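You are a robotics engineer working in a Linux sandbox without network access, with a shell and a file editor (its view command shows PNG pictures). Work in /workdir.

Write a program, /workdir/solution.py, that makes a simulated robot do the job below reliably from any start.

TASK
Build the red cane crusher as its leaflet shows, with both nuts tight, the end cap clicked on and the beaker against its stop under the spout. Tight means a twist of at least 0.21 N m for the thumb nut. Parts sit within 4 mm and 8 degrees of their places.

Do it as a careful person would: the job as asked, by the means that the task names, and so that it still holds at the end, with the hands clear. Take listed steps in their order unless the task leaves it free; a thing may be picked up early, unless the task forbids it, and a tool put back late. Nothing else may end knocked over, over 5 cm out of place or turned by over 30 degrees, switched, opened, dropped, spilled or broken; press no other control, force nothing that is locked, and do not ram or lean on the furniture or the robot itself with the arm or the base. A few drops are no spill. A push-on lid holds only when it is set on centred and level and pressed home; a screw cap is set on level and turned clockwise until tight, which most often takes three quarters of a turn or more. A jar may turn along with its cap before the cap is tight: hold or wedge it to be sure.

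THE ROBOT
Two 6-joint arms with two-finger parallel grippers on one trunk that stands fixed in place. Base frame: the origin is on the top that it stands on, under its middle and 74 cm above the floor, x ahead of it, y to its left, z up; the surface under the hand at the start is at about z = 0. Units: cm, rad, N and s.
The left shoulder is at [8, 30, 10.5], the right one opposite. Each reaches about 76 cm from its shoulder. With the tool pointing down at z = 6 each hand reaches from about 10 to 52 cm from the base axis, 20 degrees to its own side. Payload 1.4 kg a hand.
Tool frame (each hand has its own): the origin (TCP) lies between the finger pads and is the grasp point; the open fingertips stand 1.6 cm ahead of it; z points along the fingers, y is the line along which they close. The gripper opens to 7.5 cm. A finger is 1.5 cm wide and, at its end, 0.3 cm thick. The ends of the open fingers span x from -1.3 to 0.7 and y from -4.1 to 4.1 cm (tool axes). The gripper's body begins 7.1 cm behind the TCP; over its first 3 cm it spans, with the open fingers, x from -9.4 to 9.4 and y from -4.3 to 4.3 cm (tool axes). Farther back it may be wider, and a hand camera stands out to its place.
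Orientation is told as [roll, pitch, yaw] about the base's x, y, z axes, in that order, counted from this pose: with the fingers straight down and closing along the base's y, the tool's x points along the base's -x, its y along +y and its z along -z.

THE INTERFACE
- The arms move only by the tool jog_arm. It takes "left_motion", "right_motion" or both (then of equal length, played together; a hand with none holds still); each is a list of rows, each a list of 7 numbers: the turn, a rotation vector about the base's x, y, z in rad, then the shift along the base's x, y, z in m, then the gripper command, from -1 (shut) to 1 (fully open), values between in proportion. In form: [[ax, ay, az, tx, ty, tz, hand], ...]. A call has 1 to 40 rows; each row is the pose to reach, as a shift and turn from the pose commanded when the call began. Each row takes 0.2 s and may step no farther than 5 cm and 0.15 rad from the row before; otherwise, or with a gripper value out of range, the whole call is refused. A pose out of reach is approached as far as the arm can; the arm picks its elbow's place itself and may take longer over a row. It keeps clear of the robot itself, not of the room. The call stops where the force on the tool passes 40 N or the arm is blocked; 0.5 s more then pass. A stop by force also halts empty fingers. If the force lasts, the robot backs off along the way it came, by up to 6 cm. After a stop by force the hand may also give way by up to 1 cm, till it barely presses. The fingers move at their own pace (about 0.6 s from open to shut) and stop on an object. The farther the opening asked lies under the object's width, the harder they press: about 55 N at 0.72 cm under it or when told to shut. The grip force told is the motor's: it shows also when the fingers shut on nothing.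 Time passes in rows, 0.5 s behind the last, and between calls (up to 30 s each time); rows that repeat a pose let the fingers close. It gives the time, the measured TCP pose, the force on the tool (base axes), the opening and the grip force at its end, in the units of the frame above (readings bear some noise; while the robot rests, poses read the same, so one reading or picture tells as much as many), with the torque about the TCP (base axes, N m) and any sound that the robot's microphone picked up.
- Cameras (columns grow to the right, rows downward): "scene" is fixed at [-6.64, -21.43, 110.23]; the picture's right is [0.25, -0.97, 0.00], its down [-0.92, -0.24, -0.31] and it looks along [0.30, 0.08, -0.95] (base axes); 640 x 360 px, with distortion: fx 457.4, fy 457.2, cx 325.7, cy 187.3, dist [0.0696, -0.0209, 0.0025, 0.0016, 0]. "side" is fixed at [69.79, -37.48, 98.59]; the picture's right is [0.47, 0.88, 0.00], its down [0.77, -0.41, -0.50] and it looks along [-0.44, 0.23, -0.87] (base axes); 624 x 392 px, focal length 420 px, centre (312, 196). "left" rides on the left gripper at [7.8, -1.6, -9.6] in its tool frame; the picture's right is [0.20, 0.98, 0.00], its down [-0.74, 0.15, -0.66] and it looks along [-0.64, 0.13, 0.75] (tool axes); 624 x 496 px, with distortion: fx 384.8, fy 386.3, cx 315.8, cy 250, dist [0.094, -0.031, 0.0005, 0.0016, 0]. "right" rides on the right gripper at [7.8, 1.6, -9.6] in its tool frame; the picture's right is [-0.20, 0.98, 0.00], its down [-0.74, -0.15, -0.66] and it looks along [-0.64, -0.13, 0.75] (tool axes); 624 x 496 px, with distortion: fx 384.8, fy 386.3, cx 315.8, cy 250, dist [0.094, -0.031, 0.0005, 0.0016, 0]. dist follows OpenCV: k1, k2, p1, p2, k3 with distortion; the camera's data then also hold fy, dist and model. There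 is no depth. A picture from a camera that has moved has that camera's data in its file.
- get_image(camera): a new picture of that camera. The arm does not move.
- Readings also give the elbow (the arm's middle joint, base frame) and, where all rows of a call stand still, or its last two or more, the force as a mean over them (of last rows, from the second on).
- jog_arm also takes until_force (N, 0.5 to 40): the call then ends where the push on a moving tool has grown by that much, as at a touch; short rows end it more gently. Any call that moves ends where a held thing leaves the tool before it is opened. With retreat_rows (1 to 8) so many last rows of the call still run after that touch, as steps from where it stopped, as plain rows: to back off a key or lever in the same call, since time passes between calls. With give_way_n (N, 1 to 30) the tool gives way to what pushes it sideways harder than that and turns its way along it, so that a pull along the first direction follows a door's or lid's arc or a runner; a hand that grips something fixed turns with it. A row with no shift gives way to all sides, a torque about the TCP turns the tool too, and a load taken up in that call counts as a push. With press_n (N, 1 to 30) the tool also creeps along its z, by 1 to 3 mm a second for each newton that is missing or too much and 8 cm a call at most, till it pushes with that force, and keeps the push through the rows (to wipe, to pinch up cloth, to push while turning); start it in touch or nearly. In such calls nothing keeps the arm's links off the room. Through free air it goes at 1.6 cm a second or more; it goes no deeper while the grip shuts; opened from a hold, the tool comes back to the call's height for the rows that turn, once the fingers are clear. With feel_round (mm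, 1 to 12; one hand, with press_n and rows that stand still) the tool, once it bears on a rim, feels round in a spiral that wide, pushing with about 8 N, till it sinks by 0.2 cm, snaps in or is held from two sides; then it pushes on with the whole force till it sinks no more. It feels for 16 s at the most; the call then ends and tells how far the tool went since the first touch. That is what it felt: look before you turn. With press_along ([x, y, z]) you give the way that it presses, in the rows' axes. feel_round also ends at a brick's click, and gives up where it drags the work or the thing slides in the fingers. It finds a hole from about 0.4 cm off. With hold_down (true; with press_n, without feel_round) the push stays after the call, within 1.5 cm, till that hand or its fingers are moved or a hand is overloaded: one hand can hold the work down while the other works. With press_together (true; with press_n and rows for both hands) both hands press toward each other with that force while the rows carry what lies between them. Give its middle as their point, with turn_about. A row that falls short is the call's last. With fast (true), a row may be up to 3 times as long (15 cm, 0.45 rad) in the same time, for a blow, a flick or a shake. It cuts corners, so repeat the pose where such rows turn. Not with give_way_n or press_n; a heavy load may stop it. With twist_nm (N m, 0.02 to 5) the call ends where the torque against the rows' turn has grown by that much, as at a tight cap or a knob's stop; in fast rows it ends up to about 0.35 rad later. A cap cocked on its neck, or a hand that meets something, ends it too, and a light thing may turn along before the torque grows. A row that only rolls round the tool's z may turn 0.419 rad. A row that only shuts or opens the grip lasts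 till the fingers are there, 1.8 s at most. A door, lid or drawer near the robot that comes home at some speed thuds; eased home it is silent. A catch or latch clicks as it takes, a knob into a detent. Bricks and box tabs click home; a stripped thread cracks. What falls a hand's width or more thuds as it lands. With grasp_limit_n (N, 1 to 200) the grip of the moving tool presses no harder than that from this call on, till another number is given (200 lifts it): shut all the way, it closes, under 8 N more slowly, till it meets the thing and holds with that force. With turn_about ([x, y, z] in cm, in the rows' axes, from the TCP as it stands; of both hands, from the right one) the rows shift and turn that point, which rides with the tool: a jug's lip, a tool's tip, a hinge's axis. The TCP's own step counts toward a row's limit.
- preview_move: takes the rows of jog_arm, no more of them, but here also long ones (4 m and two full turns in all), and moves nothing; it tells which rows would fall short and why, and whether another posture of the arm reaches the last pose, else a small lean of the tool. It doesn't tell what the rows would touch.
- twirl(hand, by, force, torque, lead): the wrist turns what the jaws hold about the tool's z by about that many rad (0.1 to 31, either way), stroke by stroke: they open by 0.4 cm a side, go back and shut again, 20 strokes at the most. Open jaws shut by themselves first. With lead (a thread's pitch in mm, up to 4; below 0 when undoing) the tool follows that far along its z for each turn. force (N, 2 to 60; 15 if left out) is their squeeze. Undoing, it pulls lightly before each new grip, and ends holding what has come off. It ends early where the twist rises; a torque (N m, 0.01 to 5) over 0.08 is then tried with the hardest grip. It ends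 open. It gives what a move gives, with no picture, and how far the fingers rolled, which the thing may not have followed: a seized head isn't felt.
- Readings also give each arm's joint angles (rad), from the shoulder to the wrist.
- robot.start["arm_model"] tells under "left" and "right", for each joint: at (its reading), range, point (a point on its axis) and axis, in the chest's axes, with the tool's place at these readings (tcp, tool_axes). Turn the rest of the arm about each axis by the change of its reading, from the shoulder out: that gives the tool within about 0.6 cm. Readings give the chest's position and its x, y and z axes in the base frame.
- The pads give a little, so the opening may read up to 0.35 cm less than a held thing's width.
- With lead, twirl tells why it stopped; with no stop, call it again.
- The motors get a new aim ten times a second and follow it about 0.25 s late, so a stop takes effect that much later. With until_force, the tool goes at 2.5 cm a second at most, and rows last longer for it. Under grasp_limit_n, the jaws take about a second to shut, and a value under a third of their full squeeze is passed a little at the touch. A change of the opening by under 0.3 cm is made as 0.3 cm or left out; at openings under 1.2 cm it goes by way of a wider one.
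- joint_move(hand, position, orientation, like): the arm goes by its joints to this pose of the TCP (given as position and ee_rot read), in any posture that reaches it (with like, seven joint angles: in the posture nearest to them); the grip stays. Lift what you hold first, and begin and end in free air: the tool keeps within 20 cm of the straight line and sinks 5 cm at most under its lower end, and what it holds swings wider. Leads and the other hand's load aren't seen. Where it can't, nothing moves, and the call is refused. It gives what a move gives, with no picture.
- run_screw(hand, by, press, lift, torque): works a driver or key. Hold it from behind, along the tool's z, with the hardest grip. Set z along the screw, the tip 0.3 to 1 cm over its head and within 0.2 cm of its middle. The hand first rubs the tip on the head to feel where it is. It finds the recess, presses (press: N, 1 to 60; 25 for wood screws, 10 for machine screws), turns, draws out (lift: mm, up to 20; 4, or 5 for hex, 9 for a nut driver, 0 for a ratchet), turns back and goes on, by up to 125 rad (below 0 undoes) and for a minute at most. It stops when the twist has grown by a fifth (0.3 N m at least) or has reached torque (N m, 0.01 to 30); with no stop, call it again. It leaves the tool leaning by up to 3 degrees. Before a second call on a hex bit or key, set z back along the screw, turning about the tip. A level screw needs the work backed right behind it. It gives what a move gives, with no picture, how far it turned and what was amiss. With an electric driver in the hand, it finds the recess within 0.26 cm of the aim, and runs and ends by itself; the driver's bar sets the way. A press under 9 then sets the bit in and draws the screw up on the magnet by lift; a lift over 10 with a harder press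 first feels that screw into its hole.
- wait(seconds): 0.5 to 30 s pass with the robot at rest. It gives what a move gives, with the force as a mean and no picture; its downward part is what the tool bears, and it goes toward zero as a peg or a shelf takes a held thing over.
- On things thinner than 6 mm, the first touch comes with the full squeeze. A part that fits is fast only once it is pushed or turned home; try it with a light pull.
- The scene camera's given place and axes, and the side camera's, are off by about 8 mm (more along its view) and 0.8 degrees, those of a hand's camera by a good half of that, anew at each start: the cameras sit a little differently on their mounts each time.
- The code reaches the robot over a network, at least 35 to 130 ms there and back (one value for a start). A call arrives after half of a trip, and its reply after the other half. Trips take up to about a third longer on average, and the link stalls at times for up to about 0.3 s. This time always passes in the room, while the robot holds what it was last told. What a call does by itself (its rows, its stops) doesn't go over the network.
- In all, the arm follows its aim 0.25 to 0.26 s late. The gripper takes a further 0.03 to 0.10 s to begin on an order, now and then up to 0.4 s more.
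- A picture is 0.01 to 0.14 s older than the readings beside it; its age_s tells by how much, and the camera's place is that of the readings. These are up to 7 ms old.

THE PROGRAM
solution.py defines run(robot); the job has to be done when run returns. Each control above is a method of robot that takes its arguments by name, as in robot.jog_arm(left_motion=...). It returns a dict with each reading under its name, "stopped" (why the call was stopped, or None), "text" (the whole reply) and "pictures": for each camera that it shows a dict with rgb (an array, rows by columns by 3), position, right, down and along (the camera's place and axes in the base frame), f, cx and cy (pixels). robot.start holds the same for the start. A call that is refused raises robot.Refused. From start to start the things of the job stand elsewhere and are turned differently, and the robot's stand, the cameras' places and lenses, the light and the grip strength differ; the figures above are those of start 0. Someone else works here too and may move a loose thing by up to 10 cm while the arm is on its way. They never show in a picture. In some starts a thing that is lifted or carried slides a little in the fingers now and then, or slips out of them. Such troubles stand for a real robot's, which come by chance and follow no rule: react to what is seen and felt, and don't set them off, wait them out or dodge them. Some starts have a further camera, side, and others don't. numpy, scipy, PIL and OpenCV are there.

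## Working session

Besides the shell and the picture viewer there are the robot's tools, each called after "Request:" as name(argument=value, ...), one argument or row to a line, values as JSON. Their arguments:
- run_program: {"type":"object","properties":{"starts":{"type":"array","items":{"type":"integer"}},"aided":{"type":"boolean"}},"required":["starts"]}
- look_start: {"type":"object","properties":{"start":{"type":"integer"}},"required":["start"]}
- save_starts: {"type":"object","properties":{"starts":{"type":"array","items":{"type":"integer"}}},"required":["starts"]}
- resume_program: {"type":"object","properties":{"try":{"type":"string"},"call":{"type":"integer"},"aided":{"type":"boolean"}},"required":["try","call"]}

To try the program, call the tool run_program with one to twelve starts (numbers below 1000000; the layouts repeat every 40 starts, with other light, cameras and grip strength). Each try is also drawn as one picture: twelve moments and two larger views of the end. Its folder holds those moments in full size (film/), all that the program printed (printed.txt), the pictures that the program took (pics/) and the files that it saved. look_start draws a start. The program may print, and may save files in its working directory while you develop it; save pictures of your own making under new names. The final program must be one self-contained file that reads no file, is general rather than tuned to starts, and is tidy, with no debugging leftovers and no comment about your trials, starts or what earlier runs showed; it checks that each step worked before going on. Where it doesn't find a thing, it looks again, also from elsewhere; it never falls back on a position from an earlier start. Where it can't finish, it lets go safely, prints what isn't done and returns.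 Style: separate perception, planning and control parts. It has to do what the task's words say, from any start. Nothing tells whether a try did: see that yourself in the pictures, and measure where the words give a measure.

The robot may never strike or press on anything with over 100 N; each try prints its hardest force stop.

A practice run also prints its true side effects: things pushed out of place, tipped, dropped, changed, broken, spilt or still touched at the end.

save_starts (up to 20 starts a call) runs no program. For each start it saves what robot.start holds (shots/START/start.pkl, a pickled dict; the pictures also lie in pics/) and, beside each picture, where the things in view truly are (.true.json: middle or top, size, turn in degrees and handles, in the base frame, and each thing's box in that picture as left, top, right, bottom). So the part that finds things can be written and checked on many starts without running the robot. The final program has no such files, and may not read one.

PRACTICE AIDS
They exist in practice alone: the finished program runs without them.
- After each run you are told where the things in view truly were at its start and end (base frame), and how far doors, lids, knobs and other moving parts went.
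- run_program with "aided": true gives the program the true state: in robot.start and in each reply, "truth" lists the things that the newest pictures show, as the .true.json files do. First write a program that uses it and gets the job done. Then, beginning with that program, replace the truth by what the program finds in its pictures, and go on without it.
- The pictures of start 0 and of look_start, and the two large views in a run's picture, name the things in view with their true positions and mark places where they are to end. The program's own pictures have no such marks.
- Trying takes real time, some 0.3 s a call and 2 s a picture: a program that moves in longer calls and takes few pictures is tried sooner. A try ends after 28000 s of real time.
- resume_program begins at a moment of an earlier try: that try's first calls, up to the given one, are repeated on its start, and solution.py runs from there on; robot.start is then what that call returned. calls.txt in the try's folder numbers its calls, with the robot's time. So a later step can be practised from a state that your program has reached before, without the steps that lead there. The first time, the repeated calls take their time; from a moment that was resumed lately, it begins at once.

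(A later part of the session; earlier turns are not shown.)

```bash
cd /workdir; cat > dev/why.py <<'EOF'
exec(open('/workdir/dev/fake.py').read())
def upto(s,k,keep=None):
    """scene with seats before k filled by the easiest parts"""
    W=fake(s)
    for seat in SEATS[:k]:
        L=W.scene.loose(seat.kind)
        def ease(p):
            H=Handling(W.arms,W.scene,p);return H._merged(H.efforts(H.start,(0*Z,2.5*Z))).min()-5*p.frame.at[2,2]
        if len(L)>1 and seat.kind is SEATS[k].kind:
            p=min(L,key=ease);p.sit(seat,W.scene.base)
        else: force(W,seat)
    return W
def name_of(S,solid):
    for p in [S.base]+S.parts:
        for i,x in enumerate(p.solids()):
            if np.allclose(x.at,solid.at): return f'{p.kind.name}{i}'
    for n,L in (('board',S.boards),('stand',S.stands)):
        for j,(sh,f) in enumerate(L):
            for i,x in enumerate(sh.rough):
                if np.allclose(f.at@x.at,solid.at): return f'{n}{j}.{i}'
    return 'trunk/clutter'
def why(W,part,at,shifts):
    H=Handling(W.arms,W.scene,part)
    for (hand,grip),sp in H.spaces.items():
        holds,poss=holds_for(part.kind,grip);tools=at@holds
        ends=carry(tools,[[9,0,-10.7],[-9.4,0,-7]])[...,2];p2=poss&(ends.min(-1)>1)&(tools[...,2,2]<.2)&(np.abs(tools[...,2,1])<.5)
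        T=tools[p2];q=np.array([sp.arm.joints_for(shifted(T,s)) for s in shifts]);ok=sp.arm.room(q).min(0)>.04
        if not ok.any(): print('   ',hand,grip.point,poss.sum(),p2.sum(),'unreachable');continue
        g=np.array([sp.clearance(x[ok],1.5,SLOPE) for x in q]);b=g.min(0).argmax();qq=q[g[:,b].argmin()][ok][b]
        pts,r=sp.arm.balls(qq,sp.riding);r=r+SLOPE*np.maximum(np.r_[norm(sp.riding[:,:3]),np.full(len(r)-len(sp.riding),30)]-2.5,0)
        D=[(x.distance(pts)-r) for x in H.solids+TRUNK[:-1]]+[pts[:,2]-r];i=int(np.argmin([d.min() for d in D]));j=D[i].argmin()
        L=np.broadcast_to(LEANS[:,None],p2.shape)[p2][ok]
        print('   ',hand,grip.point,poss.sum(),p2.sum(),ok.sum(),(g.min(0)>0).sum(),'best %.2f'%g.min(0).max(),'lean %.0f'%(L[b]/DEG),name_of(W.scene,(H.solids+TRUNK)[i]) if i<len(D)-1 else 'table','%.2f'%D[i].min(),sp.riding[j,:3].round(1) if j<len(sp.riding) else 'arm',sorted(set((L[g.min(0)>0]/DEG).round().astype(int).tolist())))
if sys.argv[0].endswith('why.py'):
    for a in sys.argv[1:]:
        s,k,*mode=a.split(':');s=int(s);k=int(k);W=upto(s,k);seat=SEATS[k]
        for p in W.scene.loose(seat.kind):
            H=Handling(W.arms,W.scene,p)
            if 't' in mode or not mode and np.isinf(H._merged(H.efforts(H.start,(0*Z,way_off(W.scene,p))))).all():
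                print(s,p.kind.name,p.middle(),'axis',p.frame.at[:3,2],'base',W.scene.base.frame.at[:2,3],round(yaw_of(W.scene.base.frame.at)/DEG),way_off(W.scene,p));why(W,p,H.start,(0*Z,way_off(W.scene,p)))
        if 's' in mode: print(s,'seat',W.scene.base.frame.at[:2,3],round(yaw_of(W.scene.base.frame.at)/DEG));why(W,p,W.scene.base.frame.at@pose(seat.place),way_in(W.scene,seat))
EOF
python3 dev/why.py 13:8:t:s 0:8:t:s 26:8:t:s 19:8:t 0:5 4:5 8:5 16:5 18:5 24:5
```

```text
13 top plate [ 43.67 -19.     2.59] axis [-0.  0.  1.] base [30.39 12.34] 127 [0.  0.  2.5]
    left (0, 0, 0.4) 64 26 1 0 best -0.63 lean 52 trunk/clutter -1.86 arm []
    right (0, 0, 0.4) 64 26 20 5 best 0.70 lean -30 trunk/clutter -1.96 arm [-30, -22, -15, -7]
13 seat [30.39 12.34] 127
    left (0, 0, 0.4) 64 32 7 6 best 0.31 lean 30 trunk/clutter -1.86 arm [30, 38, 45, 52, 60, 68]
    right (0, 0, 0.4) 64 32 1 1 best 0.28 lean 68 trunk/clutter -1.96 arm [68]
0 top plate [ 41.5  -39.48   2.59] axis [ 0. -0.  1.] base [25.12 -6.18] 106 [0.  0.  2.5]
    left (0, 0, 0.4) 64 26 unreachable
    right (0, 0, 0.4) 64 26 22 19 best 0.71 lean 30 trunk/clutter -1.83 arm [-30, -22, -15, -7, 0, 7, 15, 22, 30, 38, 45]
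0 seat [25.12 -6.18] 106
    left (0, 0, 0.4) 64 32 7 6 best 0.31 lean 30 trunk/clutter -1.98 arm [30, 38, 45, 52, 60, 68]
    right (0, 0, 0.4) 64 32 3 3 best 0.30 lean 52 trunk/clutter -1.83 arm [52, 60, 68]
26 top plate [ 42.39 -48.55   2.2 ] axis [-0. -0.  1.] base [ 30.1  -17.19] -90 [0.  0.  2.5]
    left (0, 0, 0.4) 64 26 unreachable
    right (0, 0, 0.4) 64 26 18 3 best 0.31 lean -15 trunk/clutter -1.82 arm [-15, -7, 0]
26 seat [ 30.1  -17.19] -90
    left (0, 0, 0.4) 64 32 4 3 best 0.30 lean 52 trunk/clutter -1.76 arm [52, 60, 68]
    right (0, 0, 0.4) 64 32 unreachable
19 top plate [ 37.88 -41.     2.08] axis [-0.12  0.04  0.99] base [30.53 -6.32] -93 [0.  0.  2.5]
    left (0, 0, 0.4) 64 26 unreachable
    right (0, 0, 0.4) 64 26 23 0 best -0.24 lean 30 trunk/clutter -2.04 arm []
0 short roll [48.61  8.54  2.16] axis [-0.09 -1.   -0.01] base [25.12 -6.18] 106 [0.  0.  2.5]
    left (0, 0, 5.0) 1032 132 58 0 best -3.74 lean -82 trunk/clutter -3.74 [-0.3 -2.6  1.5] []
    left (0, 0, 6.4) 1056 134 59 0 best -3.23 lean -82 trunk/clutter -3.23 [-0.3 -2.6  1.5] []
    left (0, 0, 9.3) 528 65 14 0 best -1.43 lean 60 trunk/clutter -1.97 arm []
    right (0, 0, 5.0) 1032 132 13 0 best -3.77 lean -75 trunk/clutter -3.77 [-0.3 -2.6  1.5] []
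    right (0, 0, 6.4) 1056 134 15 0 best -3.24 lean -68 trunk/clutter -3.24 [-0.3 -2.6  1.5] []
    right (0, 0, 9.3) 528 65 14 0 best -1.43 lean -68 trunk/clutter -1.83 arm []
4 short roll [40.97  8.52  2.19] axis [ 0.92 -0.39  0.01] base [34.24 -5.21] -93 [0.  0.  2.5]
    left (0, 0, 5.0) 1032 132 43 0 best -0.30 lean 105 trunk/clutter -2.49 arm []
    left (0, 0, 6.4) 1056 134 42 0 best -0.17 lean 105 trunk/clutter -2.49 arm []
    left (0, 0, 9.3) 528 67 14 0 best -0.26 lean 105 trunk/clutter -2.49 arm []
    right (0, 0, 5.0) 1032 132 44 0 best -0.36 lean -112 trunk/clutter -2.08 arm []
    right (0, 0, 6.4) 1056 134 42 0 best -0.46 lean -120 trunk/clutter -2.08 arm []
    right (0, 0, 9.3) 528 67 7 0 best -1.46 lean 98 trunk/clutter -2.08 arm []
8 short roll [33.49  7.2   2.17] axis [-1.   -0.02 -0.02] base [29.1  -6.58] -88 [0.  0.  2.5]
    left (0, 0, 5.0) 1032 132 48 0 best -0.61 lean -90 trunk/clutter -2.25 arm []
    left (0, 0, 6.4) 1056 135 49 0 best -0.56 lean -82 trunk/clutter -2.25 arm []
    left (0, 0, 9.3) 528 64 28 0 best -1.34 lean 68 trunk/clutter -2.26 arm []
    right (0, 0, 5.0) 1032 132 39 0 best -0.63 lean -68 trunk/clutter -1.92 arm []
    right (0, 0, 6.4) 1056 135 49 0 best -0.91 lean -68 trunk/clutter -1.92 arm []
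    right (0, 0, 9.3) 528 64 40 0 best -1.07 lean 60 trunk/clutter -1.93 arm []
16 short roll [32.82 -3.44  2.38] axis [-0.8  -0.58 -0.15] base [ 30.02 -17.79] -80 [0.  0.  2.5]
    left (0, 0, 5.0) 1032 135 75 0 best -0.43 lean -128 trunk/clutter -1.75 arm []
    left (0, 0, 6.4) 1056 135 76 0 best -0.53 lean -128 trunk/clutter -1.75 arm []
    left (0, 0, 9.3) 528 50 29 0 best -0.65 lean 90 trunk/clutter -1.76 arm []
    right (0, 0, 5.0) 1032 135 43 0 best -0.67 lean -98 trunk/clutter -1.94 arm []
    right (0, 0, 6.4) 1056 135 43 0 best -0.64 lean -90 trunk/clutter -1.94 arm []
    right (0, 0, 9.3) 528 50 15 0 best -0.91 lean -60 trunk/clutter -1.94 arm []
18 short roll [53.7  21.73  2.39] axis [-1.   -0.07  0.  ] base [ 25.63 -16.19] -26 [0.  0.  2.5]
    left (0, 0, 5.0) 1032 106 26 0 best -1.64 lean -38 trunk/clutter -1.79 arm []
    left (0, 0, 6.4) 1056 112 28 0 best -1.13 lean -45 trunk/clutter -1.79 arm []
    left (0, 0, 9.3) 528 53 20 0 best -0.25 lean -45 trunk/clutter -1.79 arm []
    right (0, 0, 5.0) 1032 106 unreachable
    right (0, 0, 6.4) 1056 112 unreachable
    right (0, 0, 9.3) 528 53 unreachable
24 short roll [32.68  0.36  2.14] axis [ 0. -1.  0.] base [21.14 -8.69] -158 [0.  0.  2.5]
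    left (0, 0, 5.0) 1032 104 41 0 best -0.12 lean 112 trunk/clutter -2.38 arm []
    left (0, 0, 6.4) 1056 104 39 0 best -0.24 lean 135 trunk/clutter -2.38 arm []
    left (0, 0, 9.3) 528 52 17 0 best -0.78 lean 105 trunk/clutter -2.38 arm []
    right (0, 0, 5.0) 1032 104 37 0 best -0.29 lean -98 trunk/clutter -2.24 arm []
    right (0, 0, 6.4) 1056 104 37 0 best -0.10 lean -82 trunk/clutter -2.23 arm []
    right (0, 0, 9.3) 528 52 20 0 best -0.89 lean -68 trunk/clutter -2.23 arm []
```

```bash
cd /workdir && wc -l src/*.py
```

```text
   202 src/a_geom.py
   156 src/b_arm.py
   243 src/c_shape.py
   294 src/d_sight.py
   147 src/e_calib.py
   451 src/f_find.py
   106 src/g_track.py
   200 src/h_path.py
   252 src/h_plan.py
   126 src/i_drive.py
   131 src/j_hands.py
   165 src/j_scout.py
   314 src/k_work.py
   121 src/l_build.py
  2908 total
```

```bash
cd /workdir && cat src/h_plan.py
```

```text
LEANS = np.arange(-180, 180, 7.5) * DEG
SLOPE = 0.04
LEG_EFFORT = 3.0
MOST_STRAIN = 0.07


@functools.cache
def holds_for(kind, grip):
    """The tool's poses in a part's frame for a grip, by lean and by turn about its axis, and which of them keep the
    rest of the hand off the part."""
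    down = np.c_[np.sin(LEANS), 0 * LEANS, np.cos(LEANS)]
    contact = np.tile([np.interp(grip.depth, (0, 1), (-0.3, 0.15)), 0, grip.depth], (len(LEANS), 1))
    if grip.past:
        ahead = down * np.sign(down[:, 2:]) * (np.abs(down[:, 2:]) > 0.2)
        farthest = (([[0.75, 0, FINGER_TIP], [-0.35, 0, FINGER_TIP]] - contact[0]) @ ahead.T).max(0)
        contact += ahead * (farthest - np.where(down[:, 2] > 0, *grip.past))[:, None]
    leaning = pose(axes=rot_about(Y, -LEANS) @ TOOL_DOWN) @ pose(-contact)
    holds = pose(grip.point) @ spin(np.arange(grip.turns) * 2 * np.pi / grip.turns) @ leaning[:, None]
    balls = np.r_[hand_balls("left", grip.width + 0.1), hand_balls("right", grip.width + 0.1)]
    points = carry(holds if kind.fold == 1 else holds[:, :1], balls[:, :3])
    gaps = np.min([solid.distance(points) for solid in kind.shape.rough], 0) - balls[:, 3]
    return holds, np.broadcast_to((gaps > np.where(balls[:, 2] < -6.6, 0.2, 0.0)).all(-1), holds.shape[:2])


def levelled(kind, at):
    """A round part's pose, turned about its axis so that its y is level."""
    return at if kind.fold == 1 else at @ spin(np.arctan2(at[2, 1], at[2, 0]))


def posture_efforts(space, tools, shifts):
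    """How awkward it is to take tool poses, each at all the shifts; infinite where it cannot be done."""
    q = np.array([space.arm.joints_for(shifted(tools, shift)) for shift in shifts])
    room = space.arm.room(q).min(0)
    gaps = np.where(room > 0.04, 1.5, -9.0)
    for postures in q:
        gaps[gaps > 0] = np.minimum(gaps[gaps > 0], space.clearance(postures[gaps > 0], 1.5, SLOPE))
    stretch = norm((tools[:, :3, 3] - space.arm.foot()[:3, 3])[:, :2]) / 60
    blind = ramp(tools[:, 2, :3] @ space.arm.mount()[:3, 2], -0.45, 0.0)
    efforts = (0.08 / np.maximum(room, 0.01) + 0.7 * np.exp(-gaps / 0.4) + 0.6 * (1 + tools[:, 2, 2]) + 0.5 * stretch ** 2
               + 1.5 * blind + sum(4 * np.exp(-(travel_between(q[-1], bad) / 0.4) ** 2) for bad in space.arm.failed_in))
    return np.where(gaps > 0, efforts, np.inf)


def way_in(scene, seat):
    """The shifts from a seat at which its part is let go, is half way, and waits before the first gate."""
    out = scene.base.frame.at[:3, :3] @ seat.out
    return np.outer((seat.drop, (seat.drop + seat.gates[0]) / 2, seat.gates[0] + 0.8), out)


def way_off(scene, part):
    """The shift that frees a part from where it lies, be that under something or in the way into a seat."""
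    base, at = scene.base.frame.at, part.frame.world()
    for seat in SEATS:
        along, across = seat.offset(inverse(base) @ at)
        if seat.kind is part.kind and across < 0.7 and -0.5 < along < seat.gates[0]:
            return base[:3, :3] @ seat.out * (seat.gates[0] + 0.8 - along)
    shifts = np.r_[[0 * Z, 2.5 * Z], 2.5 * heading(np.arange(12) * np.pi / 6) + 1.2 * Z]
    middles = carry(at, part.kind.balls[:, :3]) + shifts[:, None]
    gaps = np.min([solid.distance(middles) - part.kind.balls[:, 3] for solid in scene.walls()], (0, 2))
    return shifts[1 if gaps[1] > min(gaps[0] - 0.1, 0.3) else 1 + gaps[1:].argmax()]


@dataclass
class Leg:
    """One move of a part by one hand: into its seat, or onto the table, where `rest` holds the poses in which it
    is let go and in which it then lies."""
    part: Part
    hand: str
    grip: Grip
    hold: np.ndarray
    rest: tuple = None
    effort: float = 0.0


class Handling:
    """Plans how a part gets to its seat: by which hand and grip, and where it is set down and gripped anew."""

    def __init__(self, arms, scene, part):
        self.scene, self.part, self.kind = scene, part, part.kind
        self.solids, self.start = scene.solids([part]), levelled(part.kind, part.frame.world())
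        self.spaces = {(hand, grip): Space(arms[hand], hand_balls(hand, min(grip.width + 0.7, FULL_OPENING)), self.solids)
                       for hand in HANDS for grip in self.kind.grips}

    def strains(self, at):
        """For each hand and grip, the torque (N m) with which the part's weight turns it in each hold."""
        levers = {grip: np.cross(carry(at, self.kind.centre) - carry(at, grip.point), Z) for grip in self.kind.grips}
        return {(hand, grip): 0.098 * self.kind.mass * np.abs((at @ holds_for(self.kind, grip)[0])[..., :3, 1] @ levers[grip])
                for hand, grip in self.spaces}

    def efforts(self, at, shifts):
        """For each hand and grip, the effort of each hold on the part in a pose, and when shifted from there."""
        found, strains = {}, self.strains(at)
        for (hand, grip), space in self.spaces.items():
            holds, possible = holds_for(self.kind, grip)
            tools = at @ holds
            ends = carry(tools, [[9, 0, -10.7], [-9.4, 0, -7]])[..., 2]
            possible = possible & (ends.min(-1) > 1) & (tools[..., 2, 2] < 0.2) & (np.abs(tools[..., 2, 1]) < 0.5)
            found[hand, grip] = np.where(possible, grip.effort / 2 + 15 * strains[hand, grip], np.inf)
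            found[hand, grip][possible] += posture_efforts(space, tools[possible], shifts)
        return found

    def _merged(self, efforts):
        """Efforts in one row; a round part's holds that differ only by their turn count as one."""
        return np.concatenate([each.ravel() if self.kind.fold == 1 else each.min(1) for each in efforts.values()])

    def first_leg(self, seat):
        taking = self.efforts(self.start, (0 * Z, way_off(self.scene, self.part)))
        direct = self.efforts(self.scene.base.frame.at @ pose(seat.place), way_in(self.scene, seat))
        if self.kind is GEAR:
            direct = {key: ndimage.maximum_filter1d(each, 3, mode="wrap") for key, each in direct.items()}
        direct = self._merged(direct)
        take = self._merged(taking)
        if np.isinf(take).all() or np.isinf(direct).all():
            raise Trouble(f"no hand can take the {self.kind.name} " + ("there" if np.isinf(direct).all() else "up"))
        onward = direct + np.where(self._merged(self.strains(self.start)) > MOST_STRAIN, np.inf, 0)
        rests, via = [None], np.zeros(len(onward), int)
        if (take + onward).min() > take.min() + direct.min() + LEG_EFFORT + 1.5:
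            rests, puts, takes = zip((None, onward + np.inf, onward + np.inf), *self._rests())
            puts, takes, later = np.array(puts), np.array(takes), direct
            for _ in range(3):
                by_rest = puts + (takes + later).min(1, keepdims=True) + LEG_EFFORT
                later = np.minimum(later, by_rest.min(0))
            via = np.where(by_rest.min(0) < onward, by_rest.argmin(0), 0)
            onward = np.minimum(onward, by_rest.min(0))
        best = int(np.argmin(take + onward))
        if np.isinf(take[best] + onward[best]):
            raise Trouble(f"no way to bring the {self.kind.name} to its seat")
        log("plan", self.kind.name, round(take[best], 1), round(onward[best], 1))
        return self._leg(taking, best, rests[via[best]], take[best] + onward[best])

    def _leg(self, taking, best, rest, effort):
        """The leg that begins with the hold at an index of the merged efforts."""
        for (hand, grip), efforts in taking.items():
            if best < (efforts.size if self.kind.fold == 1 else len(efforts)):
                index = np.unravel_index(best, efforts.shape) if self.kind.fold == 1 else (best, efforts[best].argmin())
                hold = inverse(self.part.frame.world()) @ self.start @ holds_for(self.kind, grip)[0][index]
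                return Leg(self.part, hand, grip, hold, rest, effort)
            best -= efforts.size if self.kind.fold == 1 else len(efforts)

    def turning_leg(self, poses):
        """The leg in whose hold the part is best taken through poses."""
        each = [self.efforts(at, [0 * Z]) for at in poses]
        taking = {key: sum(efforts[key] for efforts in each) for key in self.spaces}
        if np.isinf(self._merged(taking)).all():
            raise Trouble(f"no hand can turn the {self.kind.name}")
        return self._leg(taking, self._merged(taking).argmin(), None, 0.0)

    def _rests(self):
        """The part's rests on the table, each with the efforts to let it go there and to take it up again."""
        for let_go, lying in rests_for(self.scene, self.part):
            falls = not np.allclose(let_go, lying)
            put = self._merged(self.efforts(let_go, [0.1 * Z]))
            take = self._merged(self.efforts(lying, [0.1 * Z])) if falls else put
            take = np.where(self._merged(self.strains(lying)) > MOST_STRAIN, np.inf, take)
            yield (let_go, lying), put + 0.3 + 0.5 * falls + 0.3 * (lying[2, 2] < 0.99), take + 0.3


def plan_leg(arms, scene, seat):
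    """The first leg of the easiest way to fill a seat."""
    legs, trouble = [], Trouble(f"no {seat.kind.name} is to be found")
    for part in sorted(scene.loose(seat.kind), key=lambda each: norm(each.middle() - scene.base.middle()) - 99 * each.frame.at[2, 2]):
        if not any(leg.effort < 4.5 for leg in legs):
            try:
                legs.append(Handling(arms, scene, part).first_leg(seat))
            except Trouble as latest:
                trouble = latest
    if not legs:
        raise trouble
    return min(legs, key=lambda leg: leg.effort)


def rests_for(scene, part):
    """Poses in which a part may be let go on the table, each with the pose in which it then lies."""
    kind, tall = part.kind, standing(scene.solids([part]) + TRUNK)
    axis = X if kind.fold == 1 else Y
    for spot in free_spots(scene, tall, kind.shape.size if kind.fold == 1 else 2.5):
        for tilts, angle in itertools.product(kind.puts, np.arange(8) * np.pi / 4):
            if tilts[0] or not angle or kind.fold == 1:
                rest = [kind.resting(rot_about(Z, angle) @ rot_about(axis, tilt * DEG), spot, spot[2] + 0.05) for tilt in tilts]
                if min(solid.distance(carry(rest[0], kind.corners)).min() for solid in tall) > 1.5:
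                    yield rest


def standing(solids):
    """The solids that stand out above the boards."""
    return [solid for solid in solids if solid.at[2, 3] + solid.half @ np.abs(solid.at[2, :3]) > 1.5]


def free_spots(scene, tall, size, count=5):
    """Level places of a size on the table with room for a hand round them, well apart from each other."""
    y = scene.base.frame.at[1, 3]
    points = Chart((12, 46), (y - 50, y + 52), 2.0).points(0.0).reshape(-1, 3)
    room = np.min([solid.distance(points + z * Z) for solid in tall for z in (1.5, 7)], 0)
    near = np.array([norm(points[:, :2] - (6, 30 * side)) for side in (1, -1)])
    merit = np.minimum(room, 11) - 0.25 * np.abs(near - 36).min(0) - 0.1 * np.maximum(near.max(0) - 50, 0)
    spots = []
    for k in np.argsort(-merit):
        if len(spots) < count and room[k] > 3.5 and all(norm(points[k, :2] - spot[:2]) > 11 for spot in spots):
            levels = scene.levels(points[k], size + 0.7)
            if len(levels) == 1:
                spots.append(np.r_[points[k, :2], levels])
    return spots


def follows(kind, before, after, point):
    """The motion of a part from one pose to another, a round one's turn about its axis left out."""
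    if kind.fold == 1:
        return after @ inverse(before)
    start = carry(before, point)
    return shifted(turn_about(start, rot_onto(before[:3, 2], after[:3, 2])), carry(after, point) - start)


def side_view(space, lens, worker, points, eye, screens, present, rng):
    """A posture from which an arm's camera sees points well, across the line of sight from another eye; or None."""
    middle = points.mean(0)
    q = np.r_[[present], view_postures(space, middle[None], (14, 42), rng, 150)]
    merits = []
    for posture in q:
        picture = imagined(space, lens, posture, worker)
        near = points + 1.2 * unit(picture.eye() - points)
        seen = picture.shows(near, 50, 0.1)
        seen[seen] = unhidden(near[seen], picture.eye(), screens)
        ray = picture.eye() - middle
        across = norm(np.cross(unit(ray), unit(eye - middle))) * ramp(unit(ray)[2], -0.1, 0.3)
        merits.append(seen.mean() ** 2 * (0.2 + across) / max(norm(ray), 18))
    merits[0] *= 1.4 * (space.clearance(present)[0] > 1.5)
    log("side view", np.max(merits) * 18, int(np.argmax(merits)))
    return q[np.argmax(merits)] if max(merits) > 0.002 else None


def longest_stroke(space, at):
    """The tool's poses, in clockwise order, of the longest turn that an arm can give a nut; and its effort."""
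    holds, possible = holds_for(NUT, NUT.grips[0])
    turns, best = spin(-np.arange(48) * np.pi / 24), (np.inf, None)
    for hold in holds[possible[:, 0] & (np.abs(LEANS) < 1.1), 0]:
        tools = at @ turns @ hold
        efforts = np.tile(posture_efforts(space, tools, [0 * Z, 0.4 * Z]), 2)
        for count in range(3, 18):
            sums = np.convolve(efforts, np.ones(count), "valid")[:48] / count + 25 / count
            if sums.min() < best[0]:
                best = sums.min(), tools[(sums.argmin() + np.arange(count)) % 48]
    return best


def best_pose(arm, solids, in_tool, opening, poses, shifts):
    """The one of a held part's poses that the arm takes with the least effort, also when shifted from there."""
    space = Space(arm, hand_balls(arm.hand, min(opening + 0.6, FULL_OPENING)), solids)
    for short in (0.0, 0.15, 0.3):
        efforts = posture_efforts(space, poses @ inverse(in_tool), [shifts[0] + short * unit(shifts[-1]), *shifts[1:]])
        if np.isfinite(efforts).any():
            return poses[efforts.argmin()]
    raise Trouble(f"the {arm.hand} hand cannot bring the part there as it holds it")
```

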